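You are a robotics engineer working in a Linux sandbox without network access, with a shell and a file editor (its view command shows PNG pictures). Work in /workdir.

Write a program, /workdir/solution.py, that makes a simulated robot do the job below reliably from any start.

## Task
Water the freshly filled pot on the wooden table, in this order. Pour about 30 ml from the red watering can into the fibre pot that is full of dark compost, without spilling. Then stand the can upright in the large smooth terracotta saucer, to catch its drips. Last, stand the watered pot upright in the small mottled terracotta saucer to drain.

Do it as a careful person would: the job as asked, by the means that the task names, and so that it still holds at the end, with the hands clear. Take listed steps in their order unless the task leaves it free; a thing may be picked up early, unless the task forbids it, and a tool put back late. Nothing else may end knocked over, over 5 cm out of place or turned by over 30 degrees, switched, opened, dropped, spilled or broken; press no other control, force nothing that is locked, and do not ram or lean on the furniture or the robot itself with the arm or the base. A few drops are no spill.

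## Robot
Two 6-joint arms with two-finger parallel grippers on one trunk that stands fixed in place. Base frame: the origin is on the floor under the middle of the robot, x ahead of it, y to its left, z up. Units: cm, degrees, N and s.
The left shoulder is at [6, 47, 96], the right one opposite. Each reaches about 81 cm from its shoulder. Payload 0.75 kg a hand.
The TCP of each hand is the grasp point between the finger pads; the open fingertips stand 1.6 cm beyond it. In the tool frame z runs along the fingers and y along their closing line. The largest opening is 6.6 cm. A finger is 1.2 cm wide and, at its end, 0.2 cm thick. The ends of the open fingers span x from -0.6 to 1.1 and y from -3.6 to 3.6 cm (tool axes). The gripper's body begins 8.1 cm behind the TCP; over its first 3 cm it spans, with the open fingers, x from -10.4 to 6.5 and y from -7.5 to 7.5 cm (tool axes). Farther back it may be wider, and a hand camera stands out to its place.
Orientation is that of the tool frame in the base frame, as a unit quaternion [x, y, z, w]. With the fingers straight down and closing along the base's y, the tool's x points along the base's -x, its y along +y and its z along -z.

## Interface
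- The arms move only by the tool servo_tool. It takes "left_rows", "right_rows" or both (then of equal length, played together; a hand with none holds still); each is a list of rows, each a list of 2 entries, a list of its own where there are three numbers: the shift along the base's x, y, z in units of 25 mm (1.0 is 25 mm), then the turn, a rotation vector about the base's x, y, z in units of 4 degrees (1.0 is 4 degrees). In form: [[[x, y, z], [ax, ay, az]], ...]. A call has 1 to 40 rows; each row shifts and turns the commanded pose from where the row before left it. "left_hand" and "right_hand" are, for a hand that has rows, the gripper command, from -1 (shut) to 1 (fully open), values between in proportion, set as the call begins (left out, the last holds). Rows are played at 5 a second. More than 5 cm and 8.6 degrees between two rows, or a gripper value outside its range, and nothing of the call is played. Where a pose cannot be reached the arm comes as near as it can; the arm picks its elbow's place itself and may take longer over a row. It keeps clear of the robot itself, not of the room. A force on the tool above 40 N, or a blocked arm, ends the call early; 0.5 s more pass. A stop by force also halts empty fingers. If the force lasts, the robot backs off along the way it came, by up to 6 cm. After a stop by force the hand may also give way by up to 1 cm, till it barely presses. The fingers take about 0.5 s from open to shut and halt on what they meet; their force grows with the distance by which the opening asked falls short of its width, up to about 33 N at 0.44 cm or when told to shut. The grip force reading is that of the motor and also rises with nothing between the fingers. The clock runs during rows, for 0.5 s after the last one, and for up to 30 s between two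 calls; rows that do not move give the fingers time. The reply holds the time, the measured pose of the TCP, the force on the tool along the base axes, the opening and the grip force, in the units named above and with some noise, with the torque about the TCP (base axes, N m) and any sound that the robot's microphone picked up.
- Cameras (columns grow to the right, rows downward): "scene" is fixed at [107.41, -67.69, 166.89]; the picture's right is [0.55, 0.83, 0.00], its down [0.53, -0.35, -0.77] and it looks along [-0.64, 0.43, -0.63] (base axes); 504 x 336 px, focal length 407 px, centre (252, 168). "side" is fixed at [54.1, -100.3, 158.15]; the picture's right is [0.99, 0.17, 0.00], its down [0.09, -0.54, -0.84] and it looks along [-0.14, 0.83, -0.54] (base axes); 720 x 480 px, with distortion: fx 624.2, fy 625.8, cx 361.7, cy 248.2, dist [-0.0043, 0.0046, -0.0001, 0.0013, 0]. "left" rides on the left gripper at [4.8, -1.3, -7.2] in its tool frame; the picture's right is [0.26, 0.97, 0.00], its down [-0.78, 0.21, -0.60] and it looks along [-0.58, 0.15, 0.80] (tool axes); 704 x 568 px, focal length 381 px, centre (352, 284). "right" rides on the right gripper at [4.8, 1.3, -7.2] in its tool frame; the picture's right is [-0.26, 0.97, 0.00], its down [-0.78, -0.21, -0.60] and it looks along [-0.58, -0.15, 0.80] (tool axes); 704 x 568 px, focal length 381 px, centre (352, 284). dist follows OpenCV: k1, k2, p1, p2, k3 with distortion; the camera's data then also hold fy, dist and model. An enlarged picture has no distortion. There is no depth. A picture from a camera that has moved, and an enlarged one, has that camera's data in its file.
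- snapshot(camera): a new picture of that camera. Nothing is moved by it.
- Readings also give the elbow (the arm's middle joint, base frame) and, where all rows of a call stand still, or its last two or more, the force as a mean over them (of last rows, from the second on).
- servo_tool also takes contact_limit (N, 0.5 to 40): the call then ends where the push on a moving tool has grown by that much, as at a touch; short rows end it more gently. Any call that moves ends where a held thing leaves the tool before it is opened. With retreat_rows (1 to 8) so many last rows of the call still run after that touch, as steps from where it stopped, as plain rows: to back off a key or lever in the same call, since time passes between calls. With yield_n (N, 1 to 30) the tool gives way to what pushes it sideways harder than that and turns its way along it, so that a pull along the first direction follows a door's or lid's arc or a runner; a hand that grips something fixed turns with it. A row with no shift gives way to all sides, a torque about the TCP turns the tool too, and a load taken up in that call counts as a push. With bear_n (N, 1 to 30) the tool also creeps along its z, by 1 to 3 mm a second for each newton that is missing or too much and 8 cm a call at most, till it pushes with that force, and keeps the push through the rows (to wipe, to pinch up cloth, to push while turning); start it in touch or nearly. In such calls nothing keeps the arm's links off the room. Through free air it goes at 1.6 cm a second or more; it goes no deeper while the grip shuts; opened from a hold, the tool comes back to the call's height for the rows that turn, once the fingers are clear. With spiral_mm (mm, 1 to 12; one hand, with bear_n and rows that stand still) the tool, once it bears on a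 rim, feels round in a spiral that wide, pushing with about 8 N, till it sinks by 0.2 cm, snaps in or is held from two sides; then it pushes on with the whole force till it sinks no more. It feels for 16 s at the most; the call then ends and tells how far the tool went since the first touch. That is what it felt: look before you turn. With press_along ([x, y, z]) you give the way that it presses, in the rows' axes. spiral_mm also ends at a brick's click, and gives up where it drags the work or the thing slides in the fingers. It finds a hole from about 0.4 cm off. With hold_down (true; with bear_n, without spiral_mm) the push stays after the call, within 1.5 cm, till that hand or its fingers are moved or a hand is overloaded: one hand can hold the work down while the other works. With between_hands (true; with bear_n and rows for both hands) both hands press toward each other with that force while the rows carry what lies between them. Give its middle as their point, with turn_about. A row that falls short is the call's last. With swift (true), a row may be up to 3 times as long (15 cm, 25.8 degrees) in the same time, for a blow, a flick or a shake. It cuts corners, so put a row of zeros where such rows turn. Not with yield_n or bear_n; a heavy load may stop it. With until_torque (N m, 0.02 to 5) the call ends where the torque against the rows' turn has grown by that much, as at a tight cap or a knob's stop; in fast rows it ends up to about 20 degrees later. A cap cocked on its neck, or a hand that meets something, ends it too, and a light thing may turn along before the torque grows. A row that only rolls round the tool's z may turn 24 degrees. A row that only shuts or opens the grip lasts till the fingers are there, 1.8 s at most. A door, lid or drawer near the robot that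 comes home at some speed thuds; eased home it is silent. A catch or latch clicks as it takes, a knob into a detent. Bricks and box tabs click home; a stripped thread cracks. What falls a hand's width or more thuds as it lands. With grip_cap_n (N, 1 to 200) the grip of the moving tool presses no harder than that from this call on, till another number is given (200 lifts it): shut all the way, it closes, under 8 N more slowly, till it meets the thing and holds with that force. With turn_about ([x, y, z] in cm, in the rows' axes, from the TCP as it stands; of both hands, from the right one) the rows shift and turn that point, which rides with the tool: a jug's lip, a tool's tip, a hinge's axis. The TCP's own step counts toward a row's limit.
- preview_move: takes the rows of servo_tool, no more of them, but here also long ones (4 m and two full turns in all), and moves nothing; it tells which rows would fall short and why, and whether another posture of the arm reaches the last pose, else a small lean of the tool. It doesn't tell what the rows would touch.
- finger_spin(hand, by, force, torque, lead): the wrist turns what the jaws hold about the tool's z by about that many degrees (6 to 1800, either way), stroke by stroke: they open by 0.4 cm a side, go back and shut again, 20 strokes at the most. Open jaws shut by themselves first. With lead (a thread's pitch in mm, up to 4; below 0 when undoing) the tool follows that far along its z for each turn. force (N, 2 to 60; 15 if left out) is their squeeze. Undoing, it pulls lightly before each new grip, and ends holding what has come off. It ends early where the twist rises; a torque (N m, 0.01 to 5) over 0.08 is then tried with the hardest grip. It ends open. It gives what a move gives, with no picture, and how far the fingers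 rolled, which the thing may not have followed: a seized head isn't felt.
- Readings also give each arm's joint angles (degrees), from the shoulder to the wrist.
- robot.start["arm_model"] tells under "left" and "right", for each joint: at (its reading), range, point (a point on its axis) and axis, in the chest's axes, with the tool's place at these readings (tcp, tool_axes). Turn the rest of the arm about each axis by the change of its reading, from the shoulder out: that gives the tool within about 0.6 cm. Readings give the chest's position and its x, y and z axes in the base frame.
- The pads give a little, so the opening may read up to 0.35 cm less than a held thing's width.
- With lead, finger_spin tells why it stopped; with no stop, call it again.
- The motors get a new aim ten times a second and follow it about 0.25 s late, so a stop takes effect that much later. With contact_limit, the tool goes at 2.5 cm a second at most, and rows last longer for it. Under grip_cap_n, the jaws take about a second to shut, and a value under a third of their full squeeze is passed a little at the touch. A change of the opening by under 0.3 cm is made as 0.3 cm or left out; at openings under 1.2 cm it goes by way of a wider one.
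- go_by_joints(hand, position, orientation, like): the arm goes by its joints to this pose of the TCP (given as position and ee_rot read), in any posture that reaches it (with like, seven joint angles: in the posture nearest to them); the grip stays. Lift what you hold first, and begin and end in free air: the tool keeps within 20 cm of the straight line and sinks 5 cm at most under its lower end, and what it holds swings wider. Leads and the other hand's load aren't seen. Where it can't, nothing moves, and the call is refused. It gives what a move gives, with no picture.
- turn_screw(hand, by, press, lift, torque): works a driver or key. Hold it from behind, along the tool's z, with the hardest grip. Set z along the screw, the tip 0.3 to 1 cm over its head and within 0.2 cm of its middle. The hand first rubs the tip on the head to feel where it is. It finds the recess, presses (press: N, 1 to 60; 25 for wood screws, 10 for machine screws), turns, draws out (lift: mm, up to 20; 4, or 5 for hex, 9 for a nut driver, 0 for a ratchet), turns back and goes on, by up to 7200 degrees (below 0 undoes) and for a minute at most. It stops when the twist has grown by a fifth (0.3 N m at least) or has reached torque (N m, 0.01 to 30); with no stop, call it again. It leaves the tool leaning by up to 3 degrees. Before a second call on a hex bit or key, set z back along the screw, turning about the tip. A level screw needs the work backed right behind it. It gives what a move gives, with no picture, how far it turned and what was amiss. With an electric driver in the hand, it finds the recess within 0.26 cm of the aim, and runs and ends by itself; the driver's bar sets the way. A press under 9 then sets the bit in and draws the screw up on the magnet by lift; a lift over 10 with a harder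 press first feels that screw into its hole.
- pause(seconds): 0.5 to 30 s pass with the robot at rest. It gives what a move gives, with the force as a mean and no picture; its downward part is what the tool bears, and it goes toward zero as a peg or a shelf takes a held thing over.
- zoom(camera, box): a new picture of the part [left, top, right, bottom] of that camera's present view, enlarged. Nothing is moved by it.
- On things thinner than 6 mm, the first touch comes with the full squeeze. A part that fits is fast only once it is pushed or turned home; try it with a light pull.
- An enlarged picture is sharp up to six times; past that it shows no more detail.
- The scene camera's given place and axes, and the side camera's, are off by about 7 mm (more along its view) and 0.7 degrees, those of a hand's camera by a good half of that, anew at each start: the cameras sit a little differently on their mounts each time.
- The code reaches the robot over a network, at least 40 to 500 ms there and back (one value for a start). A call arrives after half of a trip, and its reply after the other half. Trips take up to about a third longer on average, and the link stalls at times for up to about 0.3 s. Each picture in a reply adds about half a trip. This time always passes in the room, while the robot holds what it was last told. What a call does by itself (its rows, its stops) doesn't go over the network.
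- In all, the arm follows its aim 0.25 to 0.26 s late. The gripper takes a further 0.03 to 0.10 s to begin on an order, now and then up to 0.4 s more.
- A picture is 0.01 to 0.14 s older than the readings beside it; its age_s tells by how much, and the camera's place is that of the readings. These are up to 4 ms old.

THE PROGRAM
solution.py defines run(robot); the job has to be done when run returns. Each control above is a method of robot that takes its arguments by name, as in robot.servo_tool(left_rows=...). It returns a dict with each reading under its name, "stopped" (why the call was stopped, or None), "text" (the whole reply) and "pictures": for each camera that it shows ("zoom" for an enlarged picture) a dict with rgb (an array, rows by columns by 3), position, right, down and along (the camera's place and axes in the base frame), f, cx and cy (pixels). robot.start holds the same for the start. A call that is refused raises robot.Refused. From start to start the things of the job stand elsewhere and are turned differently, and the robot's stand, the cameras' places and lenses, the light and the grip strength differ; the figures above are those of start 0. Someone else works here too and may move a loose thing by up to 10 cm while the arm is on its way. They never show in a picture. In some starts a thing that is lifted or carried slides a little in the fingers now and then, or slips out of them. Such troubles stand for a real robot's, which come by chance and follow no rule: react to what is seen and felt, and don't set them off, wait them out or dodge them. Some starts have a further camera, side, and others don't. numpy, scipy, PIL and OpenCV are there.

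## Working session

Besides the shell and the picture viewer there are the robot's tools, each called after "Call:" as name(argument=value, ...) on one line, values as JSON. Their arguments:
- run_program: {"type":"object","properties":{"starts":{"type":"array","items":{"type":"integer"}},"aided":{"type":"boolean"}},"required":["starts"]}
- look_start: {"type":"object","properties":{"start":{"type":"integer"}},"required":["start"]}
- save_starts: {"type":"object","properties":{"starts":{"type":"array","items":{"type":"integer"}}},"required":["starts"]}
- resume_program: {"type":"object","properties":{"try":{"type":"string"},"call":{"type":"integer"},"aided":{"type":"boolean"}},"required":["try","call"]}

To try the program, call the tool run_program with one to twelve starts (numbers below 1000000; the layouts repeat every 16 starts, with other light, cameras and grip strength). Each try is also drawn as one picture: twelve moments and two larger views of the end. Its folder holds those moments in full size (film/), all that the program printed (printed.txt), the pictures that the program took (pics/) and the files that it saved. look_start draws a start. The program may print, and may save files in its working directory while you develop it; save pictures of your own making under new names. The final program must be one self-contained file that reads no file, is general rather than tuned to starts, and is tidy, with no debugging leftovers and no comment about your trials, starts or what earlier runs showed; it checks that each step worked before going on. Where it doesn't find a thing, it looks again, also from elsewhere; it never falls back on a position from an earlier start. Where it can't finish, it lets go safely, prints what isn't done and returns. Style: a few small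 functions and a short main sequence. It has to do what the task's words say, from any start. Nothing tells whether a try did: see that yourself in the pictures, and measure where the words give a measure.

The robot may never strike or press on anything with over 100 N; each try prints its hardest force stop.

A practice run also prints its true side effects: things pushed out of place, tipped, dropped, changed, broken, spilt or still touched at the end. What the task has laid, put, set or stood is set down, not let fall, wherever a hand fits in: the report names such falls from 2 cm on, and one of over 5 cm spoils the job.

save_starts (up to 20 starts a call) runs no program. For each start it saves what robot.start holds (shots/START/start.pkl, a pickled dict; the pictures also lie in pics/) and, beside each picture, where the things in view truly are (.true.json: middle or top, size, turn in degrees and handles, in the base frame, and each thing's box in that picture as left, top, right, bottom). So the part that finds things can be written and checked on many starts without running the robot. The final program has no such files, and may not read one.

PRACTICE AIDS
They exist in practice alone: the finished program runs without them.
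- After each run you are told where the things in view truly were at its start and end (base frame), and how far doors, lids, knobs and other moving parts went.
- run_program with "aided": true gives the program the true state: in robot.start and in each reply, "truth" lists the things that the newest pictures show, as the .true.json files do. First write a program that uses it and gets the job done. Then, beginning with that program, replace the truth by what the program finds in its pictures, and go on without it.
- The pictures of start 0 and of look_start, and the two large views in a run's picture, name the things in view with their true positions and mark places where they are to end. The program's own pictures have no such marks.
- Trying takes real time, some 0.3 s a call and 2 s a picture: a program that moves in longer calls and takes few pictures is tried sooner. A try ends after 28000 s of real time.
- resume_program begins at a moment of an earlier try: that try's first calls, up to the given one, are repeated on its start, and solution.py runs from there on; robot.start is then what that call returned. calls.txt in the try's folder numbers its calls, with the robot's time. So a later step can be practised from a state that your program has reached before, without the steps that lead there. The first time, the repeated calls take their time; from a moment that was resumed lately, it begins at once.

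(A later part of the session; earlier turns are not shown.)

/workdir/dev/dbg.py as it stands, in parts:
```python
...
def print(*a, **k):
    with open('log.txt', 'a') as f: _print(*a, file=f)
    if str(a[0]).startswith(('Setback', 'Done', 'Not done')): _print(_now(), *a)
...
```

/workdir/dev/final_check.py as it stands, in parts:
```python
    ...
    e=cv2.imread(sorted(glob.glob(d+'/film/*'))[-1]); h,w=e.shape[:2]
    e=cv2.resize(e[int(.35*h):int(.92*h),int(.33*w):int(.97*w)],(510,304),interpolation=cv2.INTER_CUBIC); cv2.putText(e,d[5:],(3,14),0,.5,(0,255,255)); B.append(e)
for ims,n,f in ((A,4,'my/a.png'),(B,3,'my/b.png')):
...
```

View /workdir/my/a.png

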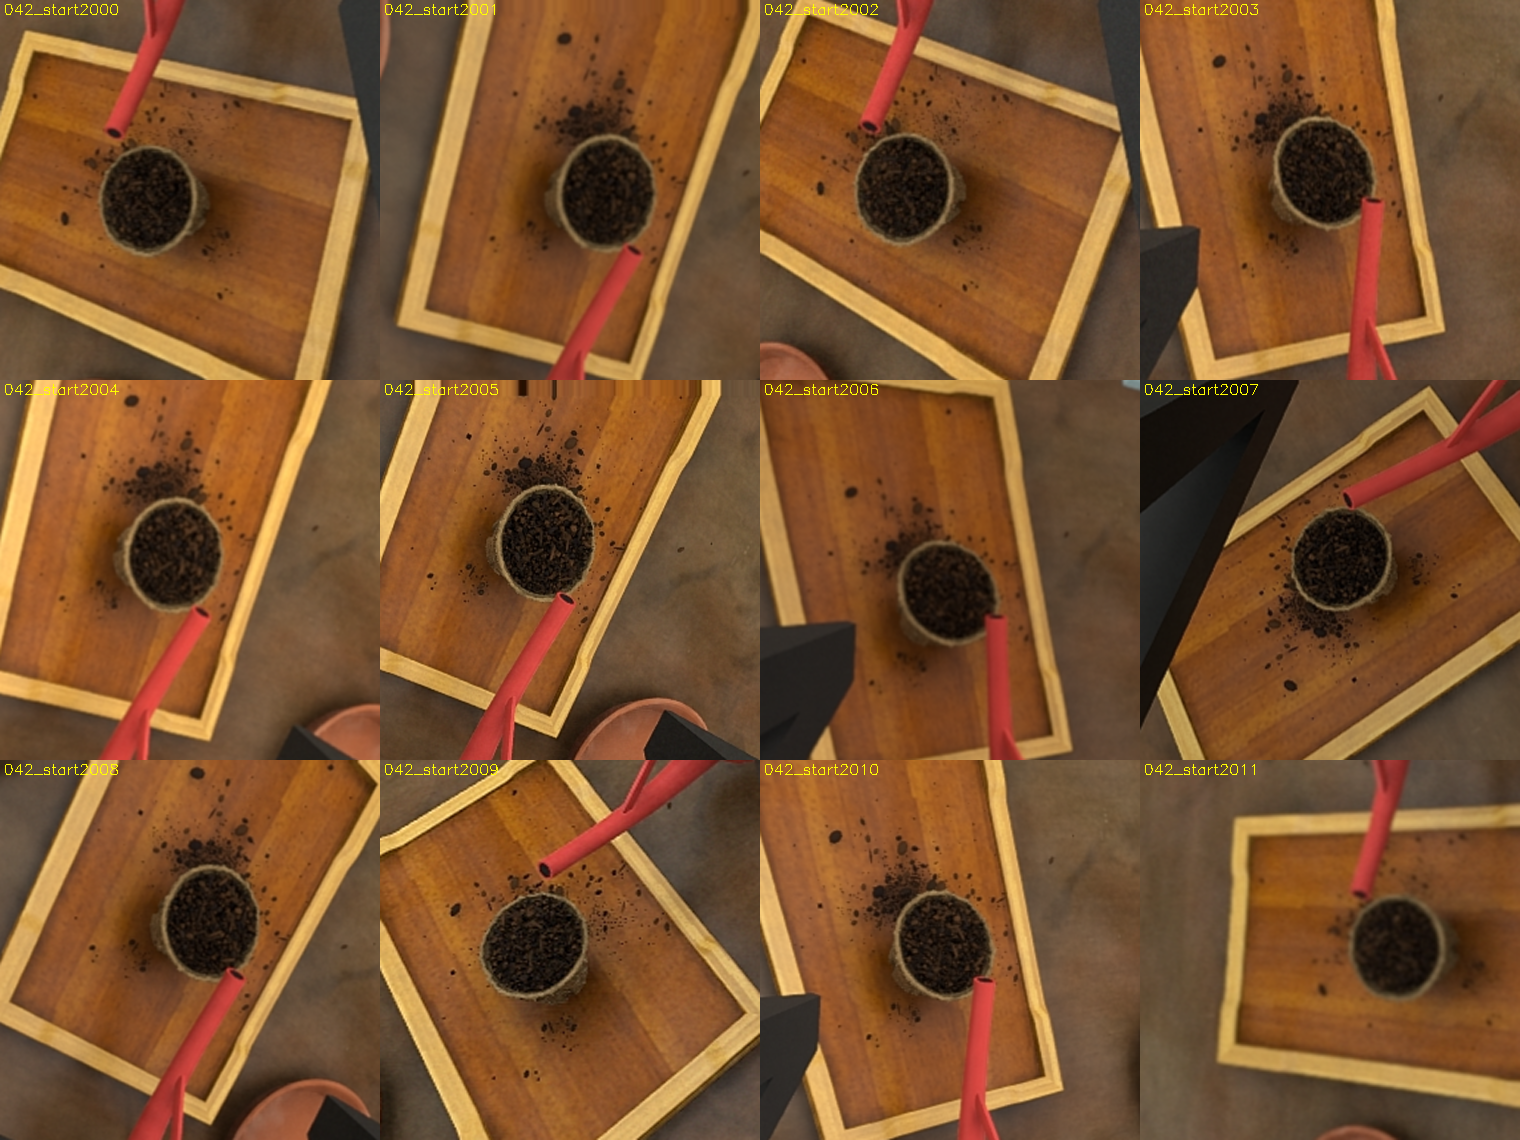

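View /workdir/my/b.png

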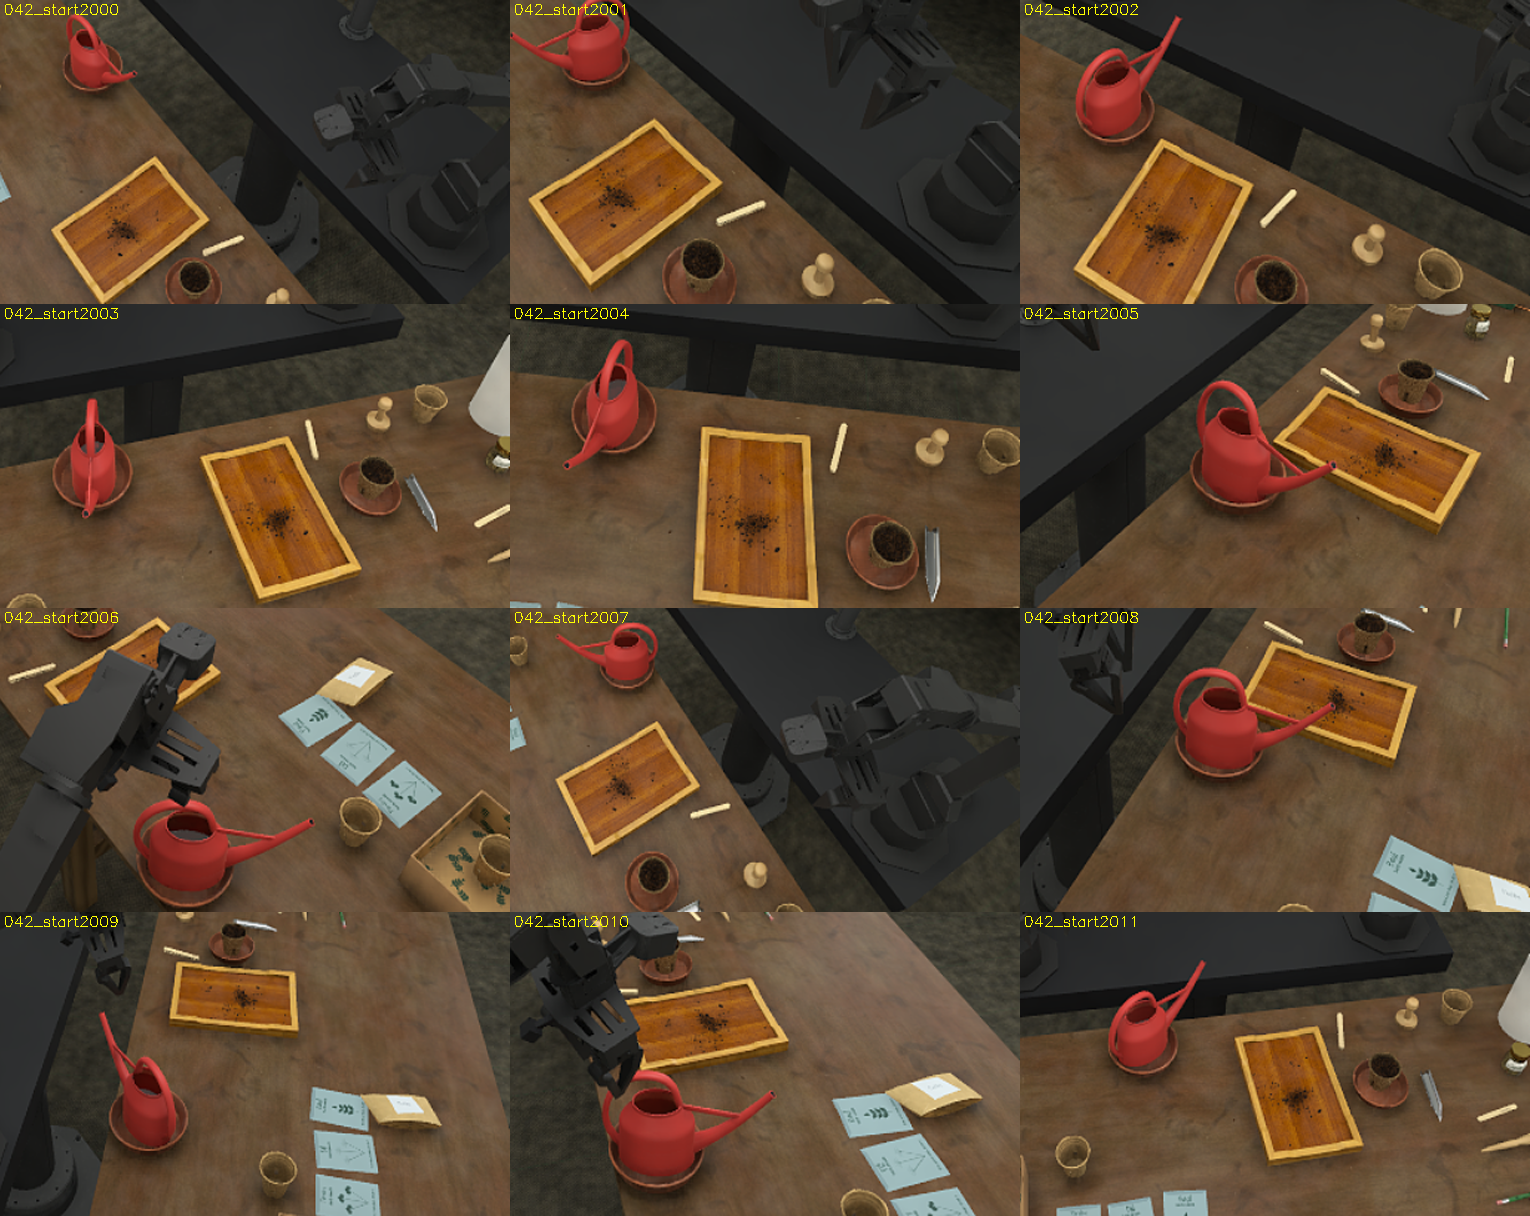

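Call:
run_program(starts=[2012,2013,2014,2015,700016,700018,700021,700022,700025,700026,700027,700031])

```text
start 2012: the program ran to its end; ended at 252 s after 170 calls; force stops 0; side effects: none; picture: runs/043_start2012/film.png
truly, at the start (base frame, cm): small watering can middle [57.0, -25.3, 93.3], turned 90.0 degrees; filled fibre pot middle [53.7, 5.4, 89.5], turned 136.0 degrees; plant saucer middle [42.8, -19.7, 86.4], turned 7.0 degrees; plant saucer middle [53.8, 24.2, 86.0], turned 85.0 degrees; plant mister trigger middle [42.3, -89.5, 103.0], turned to -0.0 degrees (shut 0.0, open 20.0); wooden plant label middle [42.9, 19.6, 85.7], turned 165.0 degrees; wooden plant label middle [43.0, 19.6, 85.5], turned 165.0 degrees; wooden plant label middle [42.9, 19.6, 85.3], turned 165.0 degrees; wooden plant label middle [42.9, 19.6, 85.1], turned 166.0 degrees; plant mister middle [45.0, -88.0, 96.2], turned 30.0 degrees; wooden pot tamper middle [42.0, 35.0, 88.3], turned 90.0 degrees; bamboo tray middle [56.6, 5.4, 86.1], turned 92.0 degrees
truly, at the end (base frame, cm): small watering can middle [46.9, -21.2, 94.1], turned 163.0 degrees; filled fibre pot middle [53.8, 24.8, 88.5], turned 151.0 degrees; plant saucer middle [42.8, -19.7, 86.4], turned 7.0 degrees; plant saucer middle [53.8, 24.2, 86.0], turned 84.0 degrees; wooden pot tamper middle [42.0, 35.0, 88.3], turned 90.0 degrees; empty fibre pot middle [42.5, 45.0, 87.9], turned 150.0 degrees; kitchen roll middle [46.0, 61.0, 96.5], turned 90.0 degrees; wooden plant label middle [42.9, 19.6, 85.7], turned 165.0 degrees; wooden plant label middle [43.0, 19.6, 85.5], turned 165.0 degrees; wooden plant label middle [42.9, 19.6, 85.3], turned 165.0 degrees; wooden plant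 label middle [42.9, 19.6, 85.1], turned 166.0 degrees; lid middle [56.5, 52.5, 90.6], turned 90.0 degrees; jar of coriander seed middle [56.5, 52.5, 87.9], turned 90.0 degrees; steel seed scoop middle [60.5, 33.5, 85.4], turned -5.0 degrees; empty fibre pot middle [66.5, -40.0, 87.9], turned 130.0 degrees
truly, parts that move: plant mister trigger turns from 0 (shut) to 20 (open) degrees: -0 at the start, -0 to -0 on the way, -0 at the end
Done: 31 ml poured, and the can and the pot stand in their saucers.

start 2013: the program ran to its end; ended at 270 s after 167 calls; force stops 0; side effects: none; picture: runs/043_start2013/film.png
truly, at the start (base frame, cm): small watering can middle [62.0, -25.3, 93.3], turned 90.0 degrees; filled fibre pot middle [58.7, 5.4, 89.5], turned 136.0 degrees; plant saucer middle [48.8, -22.6, 86.4], turned -1.0 degrees; plant saucer middle [60.0, 23.0, 86.0], turned 90.0 degrees; wooden plant label middle [47.9, 19.6, 85.7], turned 165.0 degrees; wooden plant label middle [48.0, 19.6, 85.5], turned 165.0 degrees; wooden plant label middle [47.9, 19.6, 85.3], turned 165.0 degrees; wooden plant label middle [47.9, 19.6, 85.1], turned 166.0 degrees; plant mister middle [50.0, -88.0, 96.2], turned 30.0 degrees; wooden pot tamper middle [47.0, 35.0, 88.3], turned 90.0 degrees; bamboo tray middle [61.6, 5.4, 86.1], turned 92.0 degrees
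truly, at the end (base frame, cm): small watering can middle [52.9, -24.7, 94.1], turned 156.0 degrees; filled fibre pot middle [59.4, 22.9, 88.5], turned 165.0 degrees; plant saucer middle [48.8, -22.6, 86.4], turned -1.0 degrees; plant saucer middle [60.0, 23.0, 86.0], turned 90.0 degrees; wooden pot tamper middle [47.0, 35.0, 88.3], turned 90.0 degrees; empty fibre pot middle [47.5, 45.0, 87.9], turned 150.0 degrees; kitchen roll middle [51.0, 61.0, 96.5], turned 90.0 degrees; wooden plant label middle [47.9, 19.6, 85.7], turned 165.0 degrees; wooden plant label middle [48.0, 19.6, 85.5], turned 165.0 degrees; wooden plant label middle [47.9, 19.6, 85.3], turned 165.0 degrees; wooden plant label middle [47.9, 19.6, 85.1], turned 166.0 degrees; lid middle [61.5, 52.5, 90.6], turned 90.0 degrees; jar of coriander seed middle [61.5, 52.5, 87.9], turned 90.0 degrees; steel seed scoop middle [65.5, 33.5, 85.4], turned -5.0 degrees
Done: 28 ml poured, and the can and the pot stand in their saucers.

start 2014: the program ran to its end; ended at 246 s after 167 calls; force stops 0; side effects: none; picture: runs/043_start2014/film.png
truly, at the start (base frame, cm): small watering can middle [62.0, -30.3, 93.3], turned 90.0 degrees; filled fibre pot middle [58.7, 0.5, 89.5], turned 136.0 degrees; plant saucer middle [46.1, -30.6, 86.4], turned -96.0 degrees; plant saucer middle [61.5, 19.9, 86.0], turned 97.0 degrees; wooden plant label middle [47.9, 14.6, 85.7], turned 165.0 degrees; wooden plant label middle [48.0, 14.6, 85.5], turned 165.0 degrees; wooden plant label middle [47.9, 14.6, 85.3], turned 165.0 degrees; wooden plant label middle [47.9, 14.6, 85.1], turned 166.0 degrees; wooden pot tamper middle [47.0, 30.0, 88.3], turned 90.0 degrees; plant mister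 middle [50.0, -93.0, 96.2], turned 30.0 degrees; bamboo tray middle [61.6, 0.5, 86.1], turned 92.0 degrees
truly, at the end (base frame, cm): small watering can middle [49.5, -33.1, 94.1], turned 143.0 degrees; filled fibre pot middle [61.2, 20.2, 88.5], turned 137.0 degrees; plant saucer middle [46.1, -30.6, 86.4], turned -96.0 degrees; plant saucer middle [61.5, 19.9, 86.0], turned 97.0 degrees; empty fibre pot middle [47.5, 40.0, 87.9], turned 150.0 degrees; kitchen roll middle [51.0, 56.0, 96.5], turned 90.0 degrees; wooden pot tamper middle [47.0, 30.0, 88.3], turned 90.0 degrees; lid middle [61.5, 47.5, 90.6], turned 90.0 degrees; wooden plant label middle [47.9, 14.6, 85.7], turned 165.0 degrees; wooden plant label middle [48.0, 14.6, 85.5], turned 165.0 degrees; wooden plant label middle [47.9, 14.6, 85.3], turned 165.0 degrees; wooden plant label middle [47.9, 14.6, 85.1], turned 166.0 degrees; jar of coriander seed middle [61.5, 47.5, 87.9], turned 90.0 degrees
Done: 30 ml poured, and the can and the pot stand in their saucers.

start 2015: the program ran to its end; ended at 317 s after 174 calls; force stops 0; side effects: none; picture: runs/043_start2015/film.png
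truly, at the start (base frame, cm): small watering can middle [63.2, -20.8, 93.3], turned -66.0 degrees; filled fibre pot middle [53.7, 5.4, 89.5], turned 136.0 degrees; plant saucer middle [40.4, -28.5, 86.4], turned -90.0 degrees; plant saucer middle [56.2, 24.2, 86.0], turned -172.0 degrees; plant mister middle [45.0, -88.0, 96.2], turned 30.0 degrees; wooden plant label middle [42.9, 19.6, 85.7], turned 165.0 degrees; wooden plant label middle [43.0, 19.6, 85.5], turned 165.0 degrees; wooden plant label middle [42.9, 19.6, 85.3], turned 165.0 degrees; wooden plant label middle [42.9, 19.6, 85.1], turned 166.0 degrees; wooden pot tamper middle [42.0, 35.0, 88.3], turned 90.0 degrees; bamboo tray middle [56.6, 5.4, 86.1], turned 92.0 degrees
truly, at the end (base frame, cm): small watering can middle [36.8, -26.4, 94.1], turned -32.0 degrees; filled fibre pot middle [55.9, 24.3, 88.5], turned 150.0 degrees; plant saucer middle [40.4, -28.5, 86.4], turned -90.0 degrees; plant saucer middle [56.2, 24.2, 86.0], turned -172.0 degrees; wooden pot tamper middle [42.0, 35.0, 88.3], turned 90.0 degrees; empty fibre pot middle [42.5, 45.0, 87.9], turned 150.0 degrees; kitchen roll middle [46.0, 61.0, 96.5], turned 90.0 degrees; wooden plant label middle [42.9, 19.6, 85.7], turned 165.0 degrees; wooden plant label middle [43.0, 19.6, 85.5], turned 165.0 degrees; wooden plant label middle [42.9, 19.6, 85.3], turned 165.0 degrees; lid middle [56.5, 52.5, 90.6], turned 90.0 degrees; wooden plant label middle [42.9, 19.6, 85.1], turned 166.0 degrees; jar of coriander seed middle [56.5, 52.5, 87.9], turned 90.0 degrees; steel seed scoop middle [60.5, 33.5, 85.4], turned -5.0 degrees; empty fibre pot middle [66.5, -40.0, 87.9], turned 130.0 degrees
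Done: 30 ml poured, and the can and the pot stand in their saucers.

start 700016: the program ran to its end; ended at 215 s after 154 calls; force stops 0; side effects: none; picture: runs/043_start700016/film.png
truly, at the start (base frame, cm): small watering can middle [66.8, -15.3, 93.3], turned -114.0 degrees; filled fibre pot middle [58.7, 10.4, 89.5], turned 136.0 degrees; plant saucer middle [46.1, -28.2, 86.4], turned -178.0 degrees; plant saucer middle [58.6, 27.7, 86.0], turned -180.0 degrees; plant mister trigger middle [47.3, -84.5, 103.0], turned to -0.0 degrees (shut 0.0, open 20.0); plant mister middle [50.0, -83.0, 96.2], turned 30.0 degrees; wooden plant label middle [47.9, 24.6, 85.7], turned 165.0 degrees; wooden plant label middle [48.0, 24.6, 85.5], turned 165.0 degrees; wooden plant label middle [47.9, 24.6, 85.3], turned 165.0 degrees; wooden plant label middle [47.9, 24.6, 85.1], turned 166.0 degrees; wooden pot tamper middle [47.0, 40.0, 88.3], turned 90.0 degrees
truly, at the end (base frame, cm): small watering can middle [46.1, -24.0, 94.1], turned -83.0 degrees; filled fibre pot middle [58.7, 27.8, 88.5], turned 151.0 degrees; plant saucer middle [46.1, -28.2, 86.4], turned -178.0 degrees; plant saucer middle [58.6, 27.7, 86.0], turned -180.0 degrees; wooden pot tamper middle [47.0, 40.0, 88.3], turned 90.0 degrees; empty fibre pot middle [47.5, 50.0, 87.9], turned 150.0 degrees; wooden plant label middle [47.9, 24.6, 85.7], turned 165.0 degrees; wooden plant label middle [48.0, 24.6, 85.5], turned 165.0 degrees; wooden plant label middle [47.9, 24.6, 85.3], turned 165.0 degrees; wooden plant label middle [47.9, 24.6, 85.1], turned 166.0 degrees; kitchen roll middle [51.0, 66.0, 96.5], turned 90.0 degrees; lid middle [61.5, 57.5, 90.6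], turned 90.0 degrees; steel seed scoop middle [65.5, 38.5, 85.4], turned -5.0 degrees
truly, parts that move: plant mister trigger turns from 0 (shut) to 20 (open) degrees: -0 at the start, -0 to -0 on the way, -0 at the end
Done: 29 ml poured, and the can and the pot stand in their saucers.

start 700018: the program ran to its end; ended at 234 s after 162 calls; force stops 0; side effects: none; picture: runs/043_start700018/film.png
truly, at the start (base frame, cm): small watering can middle [66.9, -24.9, 93.3], turned -85.0 degrees; filled fibre pot middle [53.7, 0.5, 89.5], turned 136.0 degrees; plant saucer middle [42.4, -20.1, 86.4], turned 164.0 degrees; plant saucer middle [57.3, 19.3, 86.0], turned -164.0 degrees; wooden plant label middle [42.9, 14.6, 85.7], turned 165.0 degrees; wooden plant label middle [43.0, 14.6, 85.5], turned 165.0 degrees; wooden plant label middle [42.9, 14.6, 85.3], turned 165.0 degrees; wooden plant label middle [42.9, 14.6, 85.1], turned 166.0 degrees; plant mister trigger middle [42.4, -94.5, 103.0], turned to -0.0 degrees (shut 0.0, open 20.0); wooden pot tamper middle [42.0, 30.0, 88.3], turned 90.0 degrees; plant mister middle [45.0, -93.0, 96.2], turned 30.0 degrees; bamboo tray middle [56.6, 0.5, 86.1], turned 92.0 degrees; empty fibre pot middle [42.5, 40.0, 87.9], turned 150.0 degrees
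truly, at the end (base frame, cm): small watering can middle [38.2, -19.4, 94.1], turned -13.0 degrees; filled fibre pot middle [57.3, 19.6, 88.5], turned 152.0 degrees; plant saucer middle [42.4, -20.1, 86.4], turned 164.0 degrees; plant saucer middle [57.3, 19.3, 86.0], turned -164.0 degrees; kitchen roll middle [46.0, 56.0, 96.5], turned 90.0 degrees; empty fibre pot middle [42.5, 40.0, 87.9], turned 150.0 degrees; wooden pot tamper middle [42.0, 30.0, 88.3], turned 90.0 degrees; jar of coriander seed middle [56.5, 47.5, 87.9], turned 90.0 degrees; wooden plant label middle [42.9, 14.6, 85.7], turned 165.0 degrees; wooden plant label middle [43.0, 14.6, 85.5], turned 165.0 degrees; wooden plant label middle [42.9, 14.6, 85.3], turned 165.0 degrees; wooden plant label middle [42.9, 14.6, 85.1], turned 166.0 degrees; steel seed scoop middle [60.5, 28.5, 85.4], turned -5.0 degrees
truly, parts that move: plant mister trigger turns from 0 (shut) to 20 (open) degrees: -0 at the start, -0 to -0 on the way, -0 at the end
Done: 28 ml poured, and the can and the pot stand in their saucers.

start 700021: the program ran to its end; ended at 276 s after 169 calls; force stops 0; side effects: none; picture: runs/043_start700021/film.png
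truly, at the start (base frame, cm): small watering can middle [60.1, -20.5, 93.3], turned 103.0 degrees; filled fibre pot middle [53.7, 5.4, 89.5], turned 136.0 degrees; plant saucer middle [42.6, -13.9, 86.4], turned 175.0 degrees; plant saucer middle [55.0, 23.0, 86.0], turned 90.0 degrees; plant mister trigger middle [42.3, -89.5, 103.0], turned to -0.0 degrees (shut 0.0, open 20.0); wooden plant label middle [42.9, 19.6, 85.7], turned 165.0 degrees; wooden plant label middle [43.0, 19.6, 85.5], turned 165.0 degrees; wooden plant label middle [42.9, 19.6, 85.3], turned 165.0 degrees; wooden plant label middle [42.9, 19.6, 85.1], turned 166.0 degrees; plant mister middle [45.0, -88.0, 96.2], turned 30.0 degrees; wooden pot tamper middle [42.0, 35.0, 88.3], turned 90.0 degrees; bamboo tray middle [56.6, 5.4, 86.1], turned 92.0 degrees
truly, at the end (base frame, cm): small watering can middle [47.1, -14.7, 94.1], turned 173.0 degrees; filled fibre pot middle [54.8, 23.6, 88.5], turned 136.0 degrees; plant saucer middle [42.6, -13.9, 86.4], turned 175.0 degrees; plant saucer middle [55.0, 23.0, 86.0], turned 90.0 degrees; wooden pot tamper middle [42.0, 35.0, 88.3], turned 90.0 degrees; empty fibre pot middle [42.5, 45.0, 87.9], turned 150.0 degrees; wooden plant label middle [42.9, 19.6, 85.7], turned 165.0 degrees; wooden plant label middle [43.0, 19.6, 85.5], turned 165.0 degrees; wooden plant label middle [42.9, 19.6, 85.3], turned 165.0 degrees; wooden plant label middle [42.9, 19.6, 85.1], turned 166.0 degrees; steel seed scoop middle [60.5, 33.5, 85.4], turned -5.0 degrees; empty fibre pot middle [66.5, -40.0, 87.9], turned 130.0 degrees
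truly, parts that move: plant mister trigger turns from 0 (shut) to 20 (open) degrees: -0 at the start, -0 to -0 on the way, -0 at the end
Done: 30 ml poured, and the can and the pot stand in their saucers.

start 700022: the program ran to its end; ended at 311 s after 163 calls; force stops 0; side effects: none; picture: runs/043_start700022/film.png
truly, at the start (base frame, cm): small watering can middle [62.0, -30.3, 93.3], turned 90.0 degrees; filled fibre pot middle [58.7, 0.5, 89.5], turned 136.0 degrees; plant saucer middle [46.5, -32.6, 86.4], turned 176.0 degrees; plant saucer middle [64.1, 18.8, 86.0], turned -156.0 degrees; wooden plant label middle [47.9, 14.6, 85.7], turned 165.0 degrees; wooden plant label middle [48.0, 14.6, 85.5], turned 165.0 degrees; wooden plant label middle [47.9, 14.6, 85.3], turned 165.0 degrees; wooden plant label middle [47.9, 14.6, 85.1], turned 166.0 degrees; plant mister trigger middle [47.4, -94.5, 103.0], turned to -0.0 degrees (shut 0.0, open 20.0); wooden pot tamper middle [47.0, 30.0, 88.3], turned 90.0 degrees; plant mister middle [50.0, -93.0, 96.2], turned 30.0 degrees; bamboo tray middle [61.6, 0.5, 86.1], turned 92.0 degrees
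truly, at the end (base frame, cm): small watering can middle [50.0, -35.3, 94.1], turned 145.0 degrees; filled fibre pot middle [63.8, 18.5, 88.5], turned 137.0 degrees; plant saucer middle [46.5, -32.6, 86.4], turned 176.0 degrees; plant saucer middle [64.1, 18.8, 86.0], turned -156.0 degrees; kitchen roll middle [51.0, 56.0, 96.5], turned 90.0 degrees; empty fibre pot middle [47.5, 40.0, 87.9], turned 150.0 degrees; wooden pot tamper middle [47.0, 30.0, 88.3], turned 90.0 degrees; lid middle [61.5, 47.5, 90.6], turned 90.0 degrees; wooden plant label middle [47.9, 14.6, 85.7], turned 165.0 degrees; wooden plant label middle [48.0, 14.6, 85.5], turned 165.0 degrees; wooden plant label middle [47.9, 14.6, 85.3], turned 165.0 degrees; wooden plant label middle [47.9, 14.6, 85.1], turned 166.0 degrees; jar of coriander seed middle [61.5, 47.5, 87.9], turned 90.0 degrees
truly, parts that move: plant mister trigger turns from 0 (shut) to 20 (open) degrees: -0 at the start, -0 to -0 on the way, -0 at the end
Done: 28 ml poured, and the can and the pot stand in their saucers.

start 700025: the program ran to its end; ended at 241 s after 157 calls; force stops 0; side effects: none; picture: runs/043_start700025/film.png
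truly, at the start (base frame, cm): small watering can middle [55.8, -18.8, 93.3], turned -14.0 degrees; filled fibre pot middle [53.7, 0.4, 89.5], turned 136.0 degrees; plant saucer middle [42.4, -35.7, 86.4], turned -100.0 degrees; plant saucer middle [55.0, 18.0, 86.0], turned 90.0 degrees; wooden plant label middle [42.9, 14.6, 85.7], turned 165.0 degrees; wooden plant label middle [43.0, 14.6, 85.5], turned 165.0 degrees; wooden plant label middle [42.9, 14.6, 85.3], turned 165.0 degrees; wooden plant label middle [42.9, 14.6, 85.1], turned 166.0 degrees; wooden pot tamper middle [42.0, 30.0, 88.3], turned 90.0 degrees; bamboo tray middle [56.6, 0.4, 86.1], turned 92.0 degrees; empty fibre pot middle [42.5, 40.0, 87.9], turned 150.0 degrees
truly, at the end (base frame, cm): small watering can middle [39.1, -33.0, 94.1], turned -38.0 degrees; filled fibre pot middle [55.1, 17.7, 88.5], turned 152.0 degrees; plant saucer middle [42.4, -35.7, 86.4], turned -100.0 degrees; plant saucer middle [55.0, 18.0, 86.0], turned 90.0 degrees; kitchen roll middle [46.0, 56.0, 96.5], turned 90.0 degrees; empty fibre pot middle [42.5, 40.0, 87.9], turned 150.0 degrees; wooden pot tamper middle [42.0, 30.0, 88.3], turned 90.0 degrees; lid middle [56.5, 47.5, 90.6], turned 90.0 degrees; jar of coriander seed middle [56.5, 47.5, 87.9], turned 90.0 degrees; wooden plant label middle [42.9, 14.6, 85.7], turned 165.0 degrees; wooden plant label middle [43.0, 14.6, 85.5], turned 165.0 degrees; wooden plant label middle [42.9, 14.6, 85.3], turned 165.0 degrees; wooden plant label middle [42.9, 14.6, 85.1], turned 166.0 degrees; steel seed scoop middle [60.5, 28.5, 85.4], turned -5.0 degrees
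Done: 29 ml poured, and the can and the pot stand in their saucers.

start 700026: the program ran to its end; ended at 270 s after 164 calls; force stops 0; side effects: none; picture: runs/043_start700026/film.png
truly, at the start (base frame, cm): small watering can middle [62.0, -25.3, 93.3], turned 90.0 degrees; filled fibre pot middle [58.7, 5.4, 89.5], turned 136.0 degrees; plant saucer middle [46.8, -20.6, 86.4], turned 161.0 degrees; plant saucer middle [59.7, 24.0, 86.0], turned -83.0 degrees; wooden plant label middle [47.9, 19.6, 85.7], turned 165.0 degrees; wooden plant label middle [48.0, 19.6, 85.5], turned 165.0 degrees; wooden plant label middle [47.9, 19.6, 85.3], turned 165.0 degrees; wooden plant label middle [47.9, 19.6, 85.1], turned 166.0 degrees; plant mister middle [50.0, -88.0, 96.2], turned 30.0 degrees; wooden pot tamper middle [47.0, 35.0, 88.3], turned 90.0 degrees
truly, at the end (base frame, cm): small watering can middle [51.0, -21.8, 94.1], turned 165.0 degrees; filled fibre pot middle [59.6, 24.2, 88.5], turned 168.0 degrees; plant saucer middle [46.8, -20.6, 86.4], turned 161.0 degrees; plant saucer middle [59.7, 24.0, 86.0], turned -84.0 degrees; wooden pot tamper middle [47.0, 35.0, 88.3], turned 90.0 degrees; empty fibre pot middle [47.5, 45.0, 87.9], turned 150.0 degrees; kitchen roll middle [51.0, 61.0, 96.5], turned 90.0 degrees; wooden plant label middle [47.9, 19.6, 85.7], turned 165.0 degrees; wooden plant label middle [48.0, 19.6, 85.5], turned 165.0 degrees; wooden plant label middle [47.9, 19.6, 85.3], turned 165.0 degrees; wooden plant label middle [47.9, 19.6, 85.1], turned 166.0 degrees; lid middle [61.5, 52.5, 90.6], turned 90.0 degrees; jar of coriander seed middle [61.5, 52.5, 87.9], turned 90.0 degrees
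Done: 30 ml poured, and the can and the pot stand in their saucers.

start 700027: the program ran to its end; ended at 251 s after 163 calls; force stops 0; side effects: none; picture: runs/043_start700027/film.png
truly, at the start (base frame, cm): small watering can middle [54.3, -14.9, 93.3], turned -103.0 degrees; filled fibre pot middle [48.7, 10.4, 89.5], turned 136.0 degrees; plant saucer middle [37.2, -19.2, 86.4], turned -85.0 degrees; plant saucer middle [52.5, 28.2, 86.0], turned -101.0 degrees; plant mister middle [40.0, -83.0, 96.2], turned 30.0 degrees; wooden plant label middle [37.9, 24.6, 85.7], turned 165.0 degrees; wooden plant label middle [38.0, 24.6, 85.5], turned 165.0 degrees; wooden plant label middle [37.9, 24.6, 85.3], turned 165.0 degrees; wooden plant label middle [37.9, 24.6, 85.1], turned 166.0 degrees; bamboo tray middle [51.6, 10.4, 86.1], turned 92.0 degrees; wooden pot tamper middle [37.0, 40.0, 88.3], turned 90.0 degrees; bowl of vermiculite middle [57.0, -80.0, 87.5], turned 90.0 degrees
truly, at the end (base frame, cm): small watering can middle [35.1, -15.5, 94.1], turned -59.0 degrees; filled fibre pot middle [52.5, 28.8, 88.5], turned 147.0 degrees; plant saucer middle [37.2, -19.2, 86.4], turned -85.0 degrees; plant saucer middle [52.5, 28.2, 86.0], turned -101.0 degrees; wooden pot tamper middle [37.0, 40.0, 88.3], turned 90.0 degrees; empty fibre pot middle [37.5, 50.0, 87.9], turned 150.0 degrees; wooden plant label middle [37.9, 24.6, 85.7], turned 165.0 degrees; kitchen roll middle [41.0, 66.0, 96.5], turned 90.0 degrees; lid middle [51.5, 57.5, 90.6], turned 90.0 degrees; steel seed scoop middle [55.5, 38.5, 85.4], turned -5.0 degrees; empty fibre pot middle [61.5, -35.0, 87.9], turned 130.0 degrees; jar of coriander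 seed middle [51.5, 57.5, 87.9], turned 90.0 degrees; plant label marked coriander middle [61.0, 50.0, 85.1], turned 102.0 degrees; bamboo tray middle [51.6, 10.4, 86.1], turned 92.0 degrees
Done: 29 ml poured, and the can and the pot stand in their saucers.

start 700031: the program ran to its end; ended at 274 s after 168 calls; force stops 0; side effects: none; picture: runs/043_start700031/film.png
truly, at the start (base frame, cm): small watering can middle [63.2, -20.8, 93.3], turned -66.0 degrees; filled fibre pot middle [53.7, 5.4, 89.5], turned 136.0 degrees; plant saucer middle [40.4, -28.5, 86.4], turned -90.0 degrees; plant saucer middle [56.2, 24.2, 86.0], turned -172.0 degrees; wooden plant label middle [42.9, 19.6, 85.7], turned 165.0 degrees; wooden plant label middle [43.0, 19.6, 85.5], turned 165.0 degrees; wooden plant label middle [42.9, 19.6, 85.3], turned 165.0 degrees; wooden plant label middle [42.9, 19.6, 85.1], turned 166.0 degrees; plant mister middle [45.0, -88.0, 96.2], turned 30.0 degrees; wooden pot tamper middle [42.0, 35.0, 88.3], turned 90.0 degrees; bamboo tray middle [56.6, 5.4, 86.1], turned 92.0 degrees
truly, at the end (base frame, cm): small watering can middle [36.0, -27.6, 94.1], turned -12.0 degrees; filled fibre pot middle [55.9, 24.2, 88.5], turned 150.0 degrees; plant saucer middle [40.4, -28.5, 86.4], turned -90.0 degrees; plant saucer middle [56.2, 24.2, 86.0], turned -172.0 degrees; wooden pot tamper middle [42.0, 35.0, 88.3], turned 90.0 degrees; empty fibre pot middle [42.5, 45.0, 87.9], turned 150.0 degrees; kitchen roll middle [46.0, 61.0, 96.5], turned 90.0 degrees; wooden plant label middle [42.9, 19.6, 85.7], turned 165.0 degrees; wooden plant label middle [43.0, 19.6, 85.5], turned 165.0 degrees; wooden plant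 label middle [42.9, 19.6, 85.3], turned 165.0 degrees; lid middle [56.5, 52.5, 90.6], turned 90.0 degrees; wooden plant label middle [42.9, 19.6, 85.1], turned 166.0 degrees; jar of coriander seed middle [56.5, 52.5, 87.9], turned 90.0 degrees; steel seed scoop middle [60.5, 33.5, 85.4], turned -5.0 degrees; empty fibre pot middle [66.5, -40.0, 87.9], turned 130.0 degrees
Done: 28 ml poured, and the can and the pot stand in their saucers.
```

```bash
cd /workdir && sed -i 's/e\[int(.35\*h):int(.92\*h),int(.33\*w):int(.97\*w)\],(510,304)/e,(510,340)/' dev/final_check.py && python3 dev/final_check.py '043*'; cat runs/04[23]_*/printed.txt | sort | uniq -c; md5sum solution.py runs/04[23]_*/solution.py | cut -d' ' -f1 | uniq -c
```

```text
      6 Done: 28 ml poured, and the can and the pot stand in their saucers.
      9 Done: 29 ml poured, and the can and the pot stand in their saucers.
      6 Done: 30 ml poured, and the can and the pot stand in their saucers.
      2 Done: 31 ml poured, and the can and the pot stand in their saucers.
      1 Done: 32 ml poured, and the can and the pot stand in their saucers.
     25 c6146b0e7e58215d501ed5dde6532405
```

View /workdir/my/a.png

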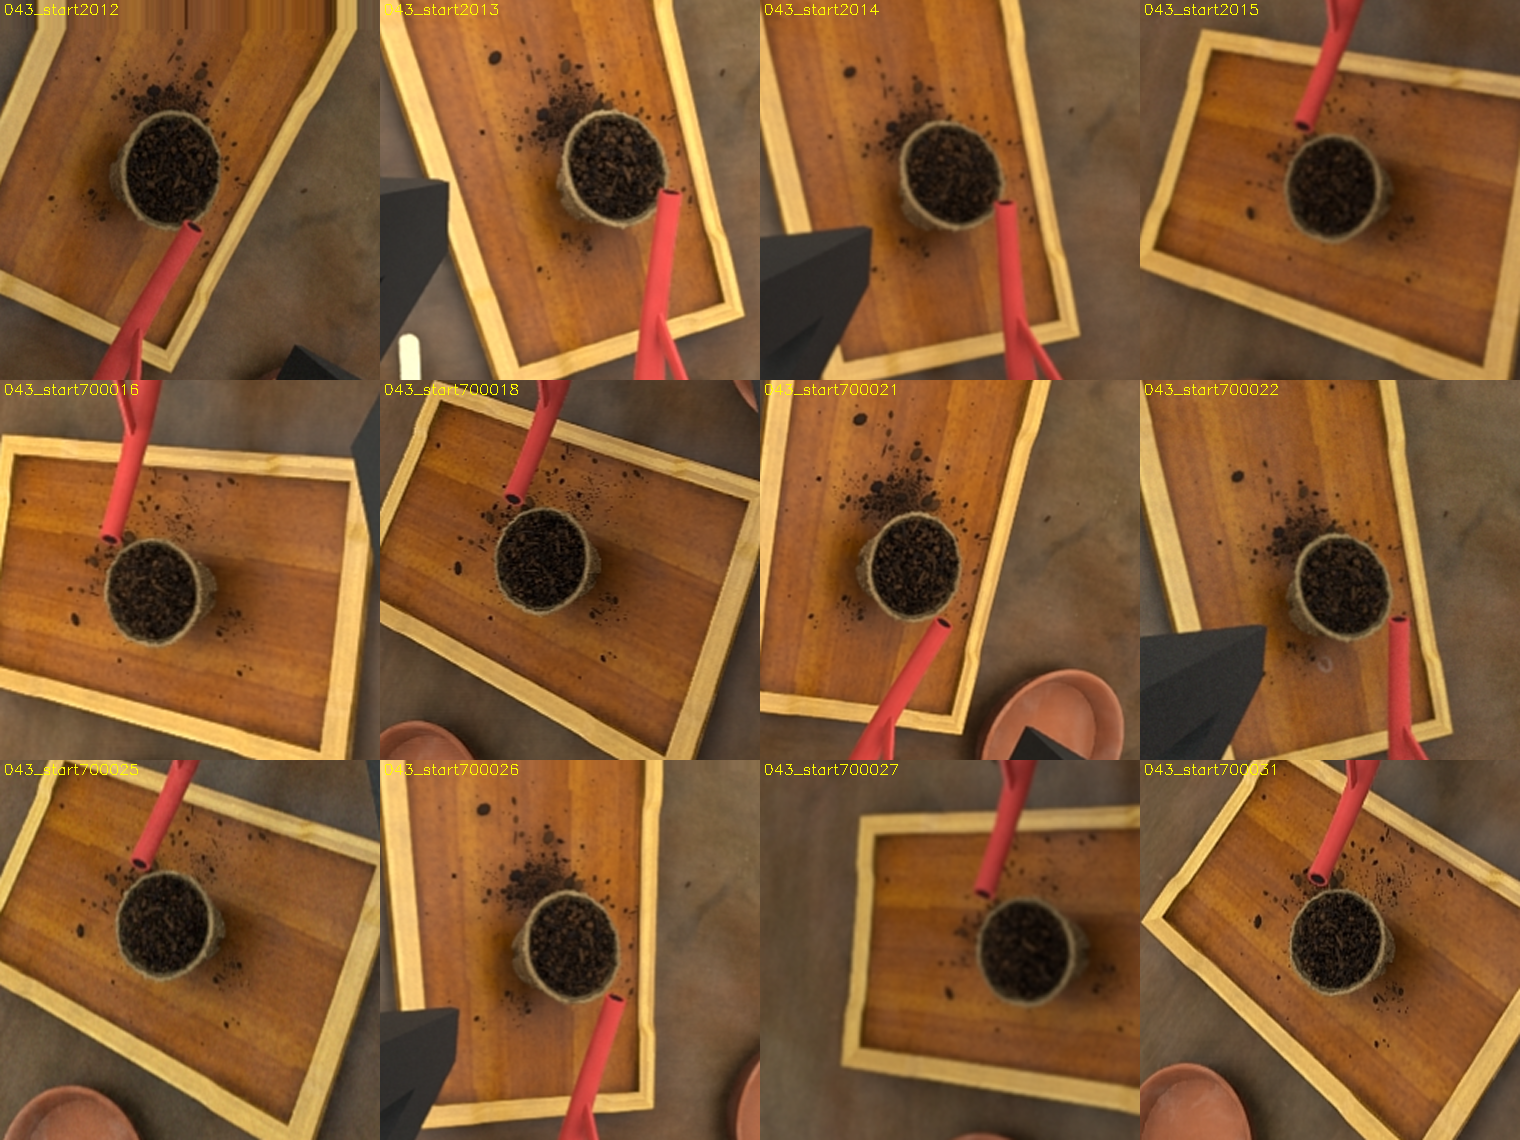

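View /workdir/my/b.png

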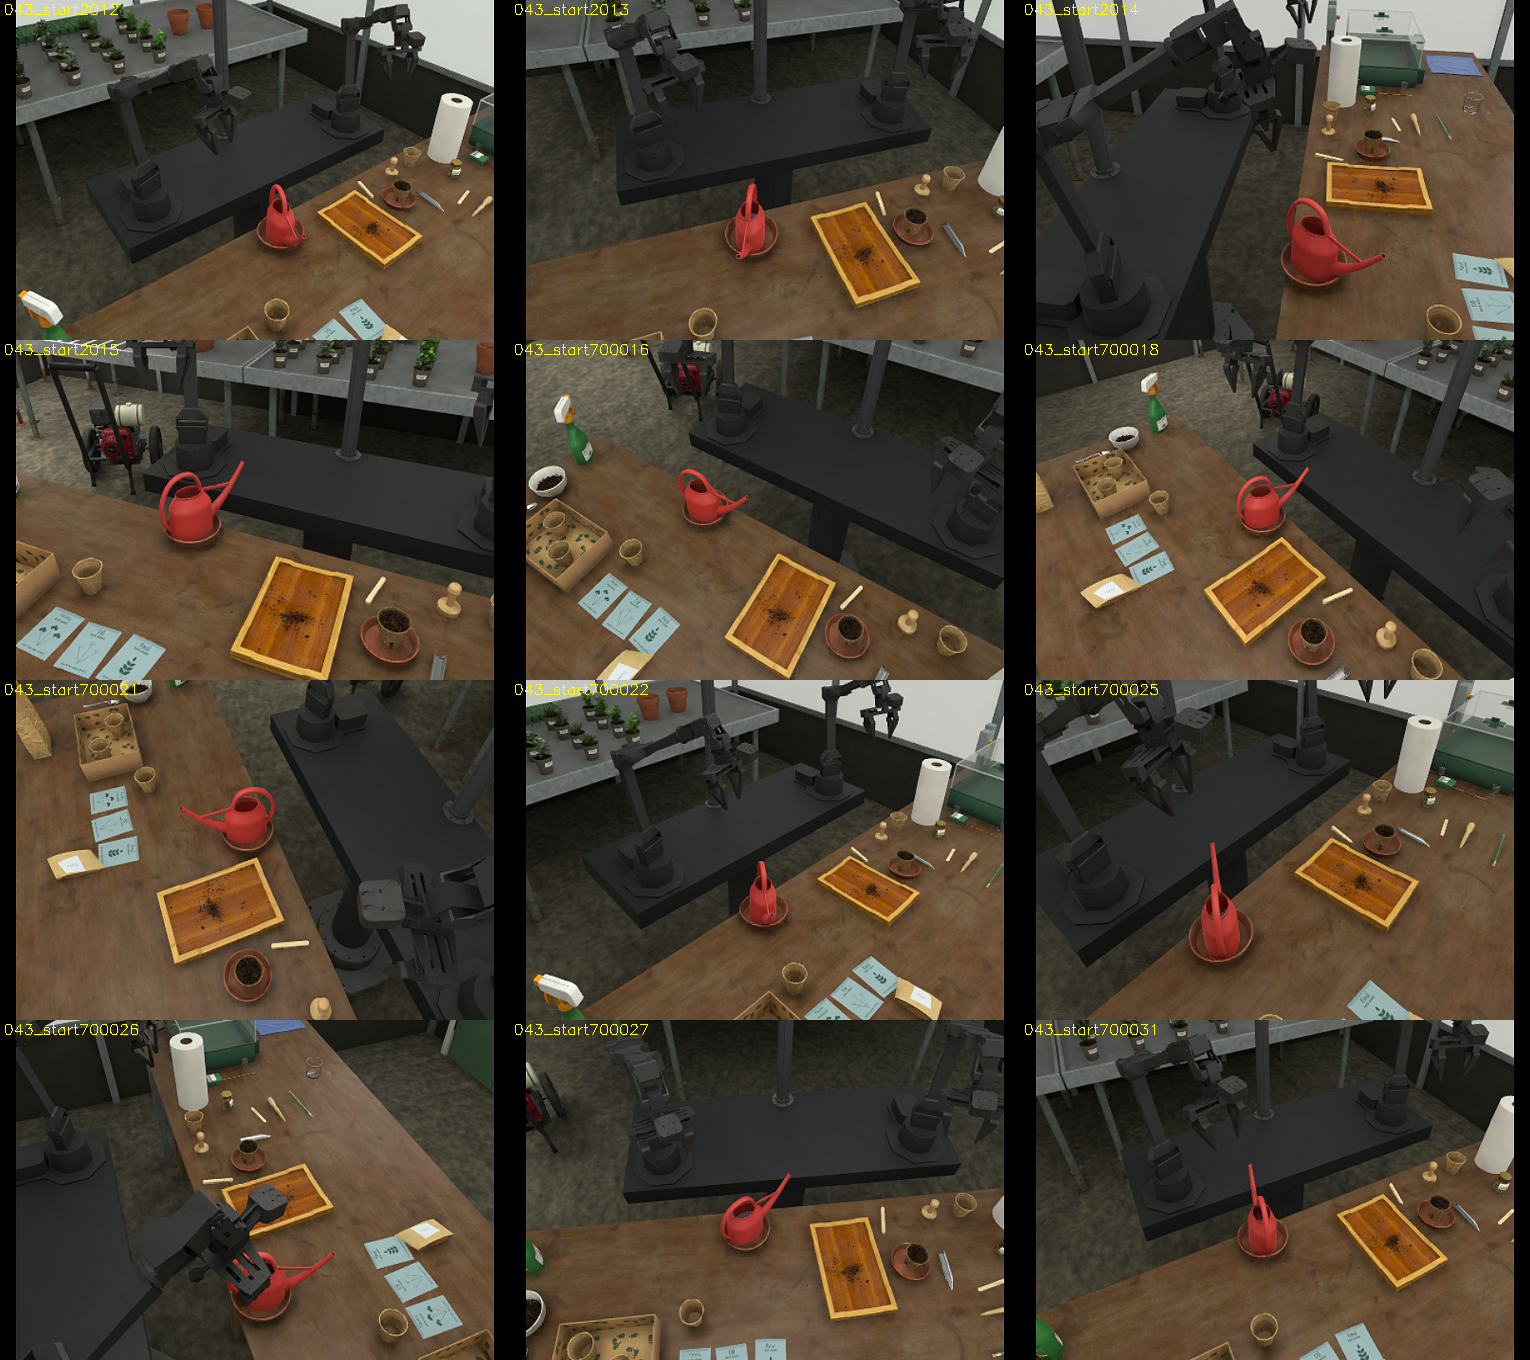

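```bash
cd /workdir && python3 - <<'E'
import os, cv2, json, numpy as np
d='runs/043_start700022/pics/'
names=sorted(n for n in os.listdir(d) if n.endswith('left.png') and not n.startswith('000'))
print(names)
ims=[]
for n in [names[-7],names[-6],names[-5],names[-4]]:
    im=cv2.imread(d+n); cv2.putText(im,n,(3,14),0,.5,(0,255,255)); ims.append(im)
cv2.imwrite('my/a.png',np.vstack([np.hstack(ims[:2]),np.hstack(ims[2:])]))
E
```

```text
['068_left.png', '072_left.png', '075_left.png', '077_left.png', '080_left.png', '081_left.png', '082_left.png', '085_left.png', '086_left.png', '089_left.png', '090_left.png', '093_left.png', '094_left.png', '097_left.png', '098_left.png', '101_left.png', '102_left.png', '121_left.png', '124_left.png', '127_left.png', '130_left.png', '138_left.png', '155_left.png', '158_left.png', '160_left.png', '163_left.png', '175_left.png', '181_left.png', '189_left.png']
```

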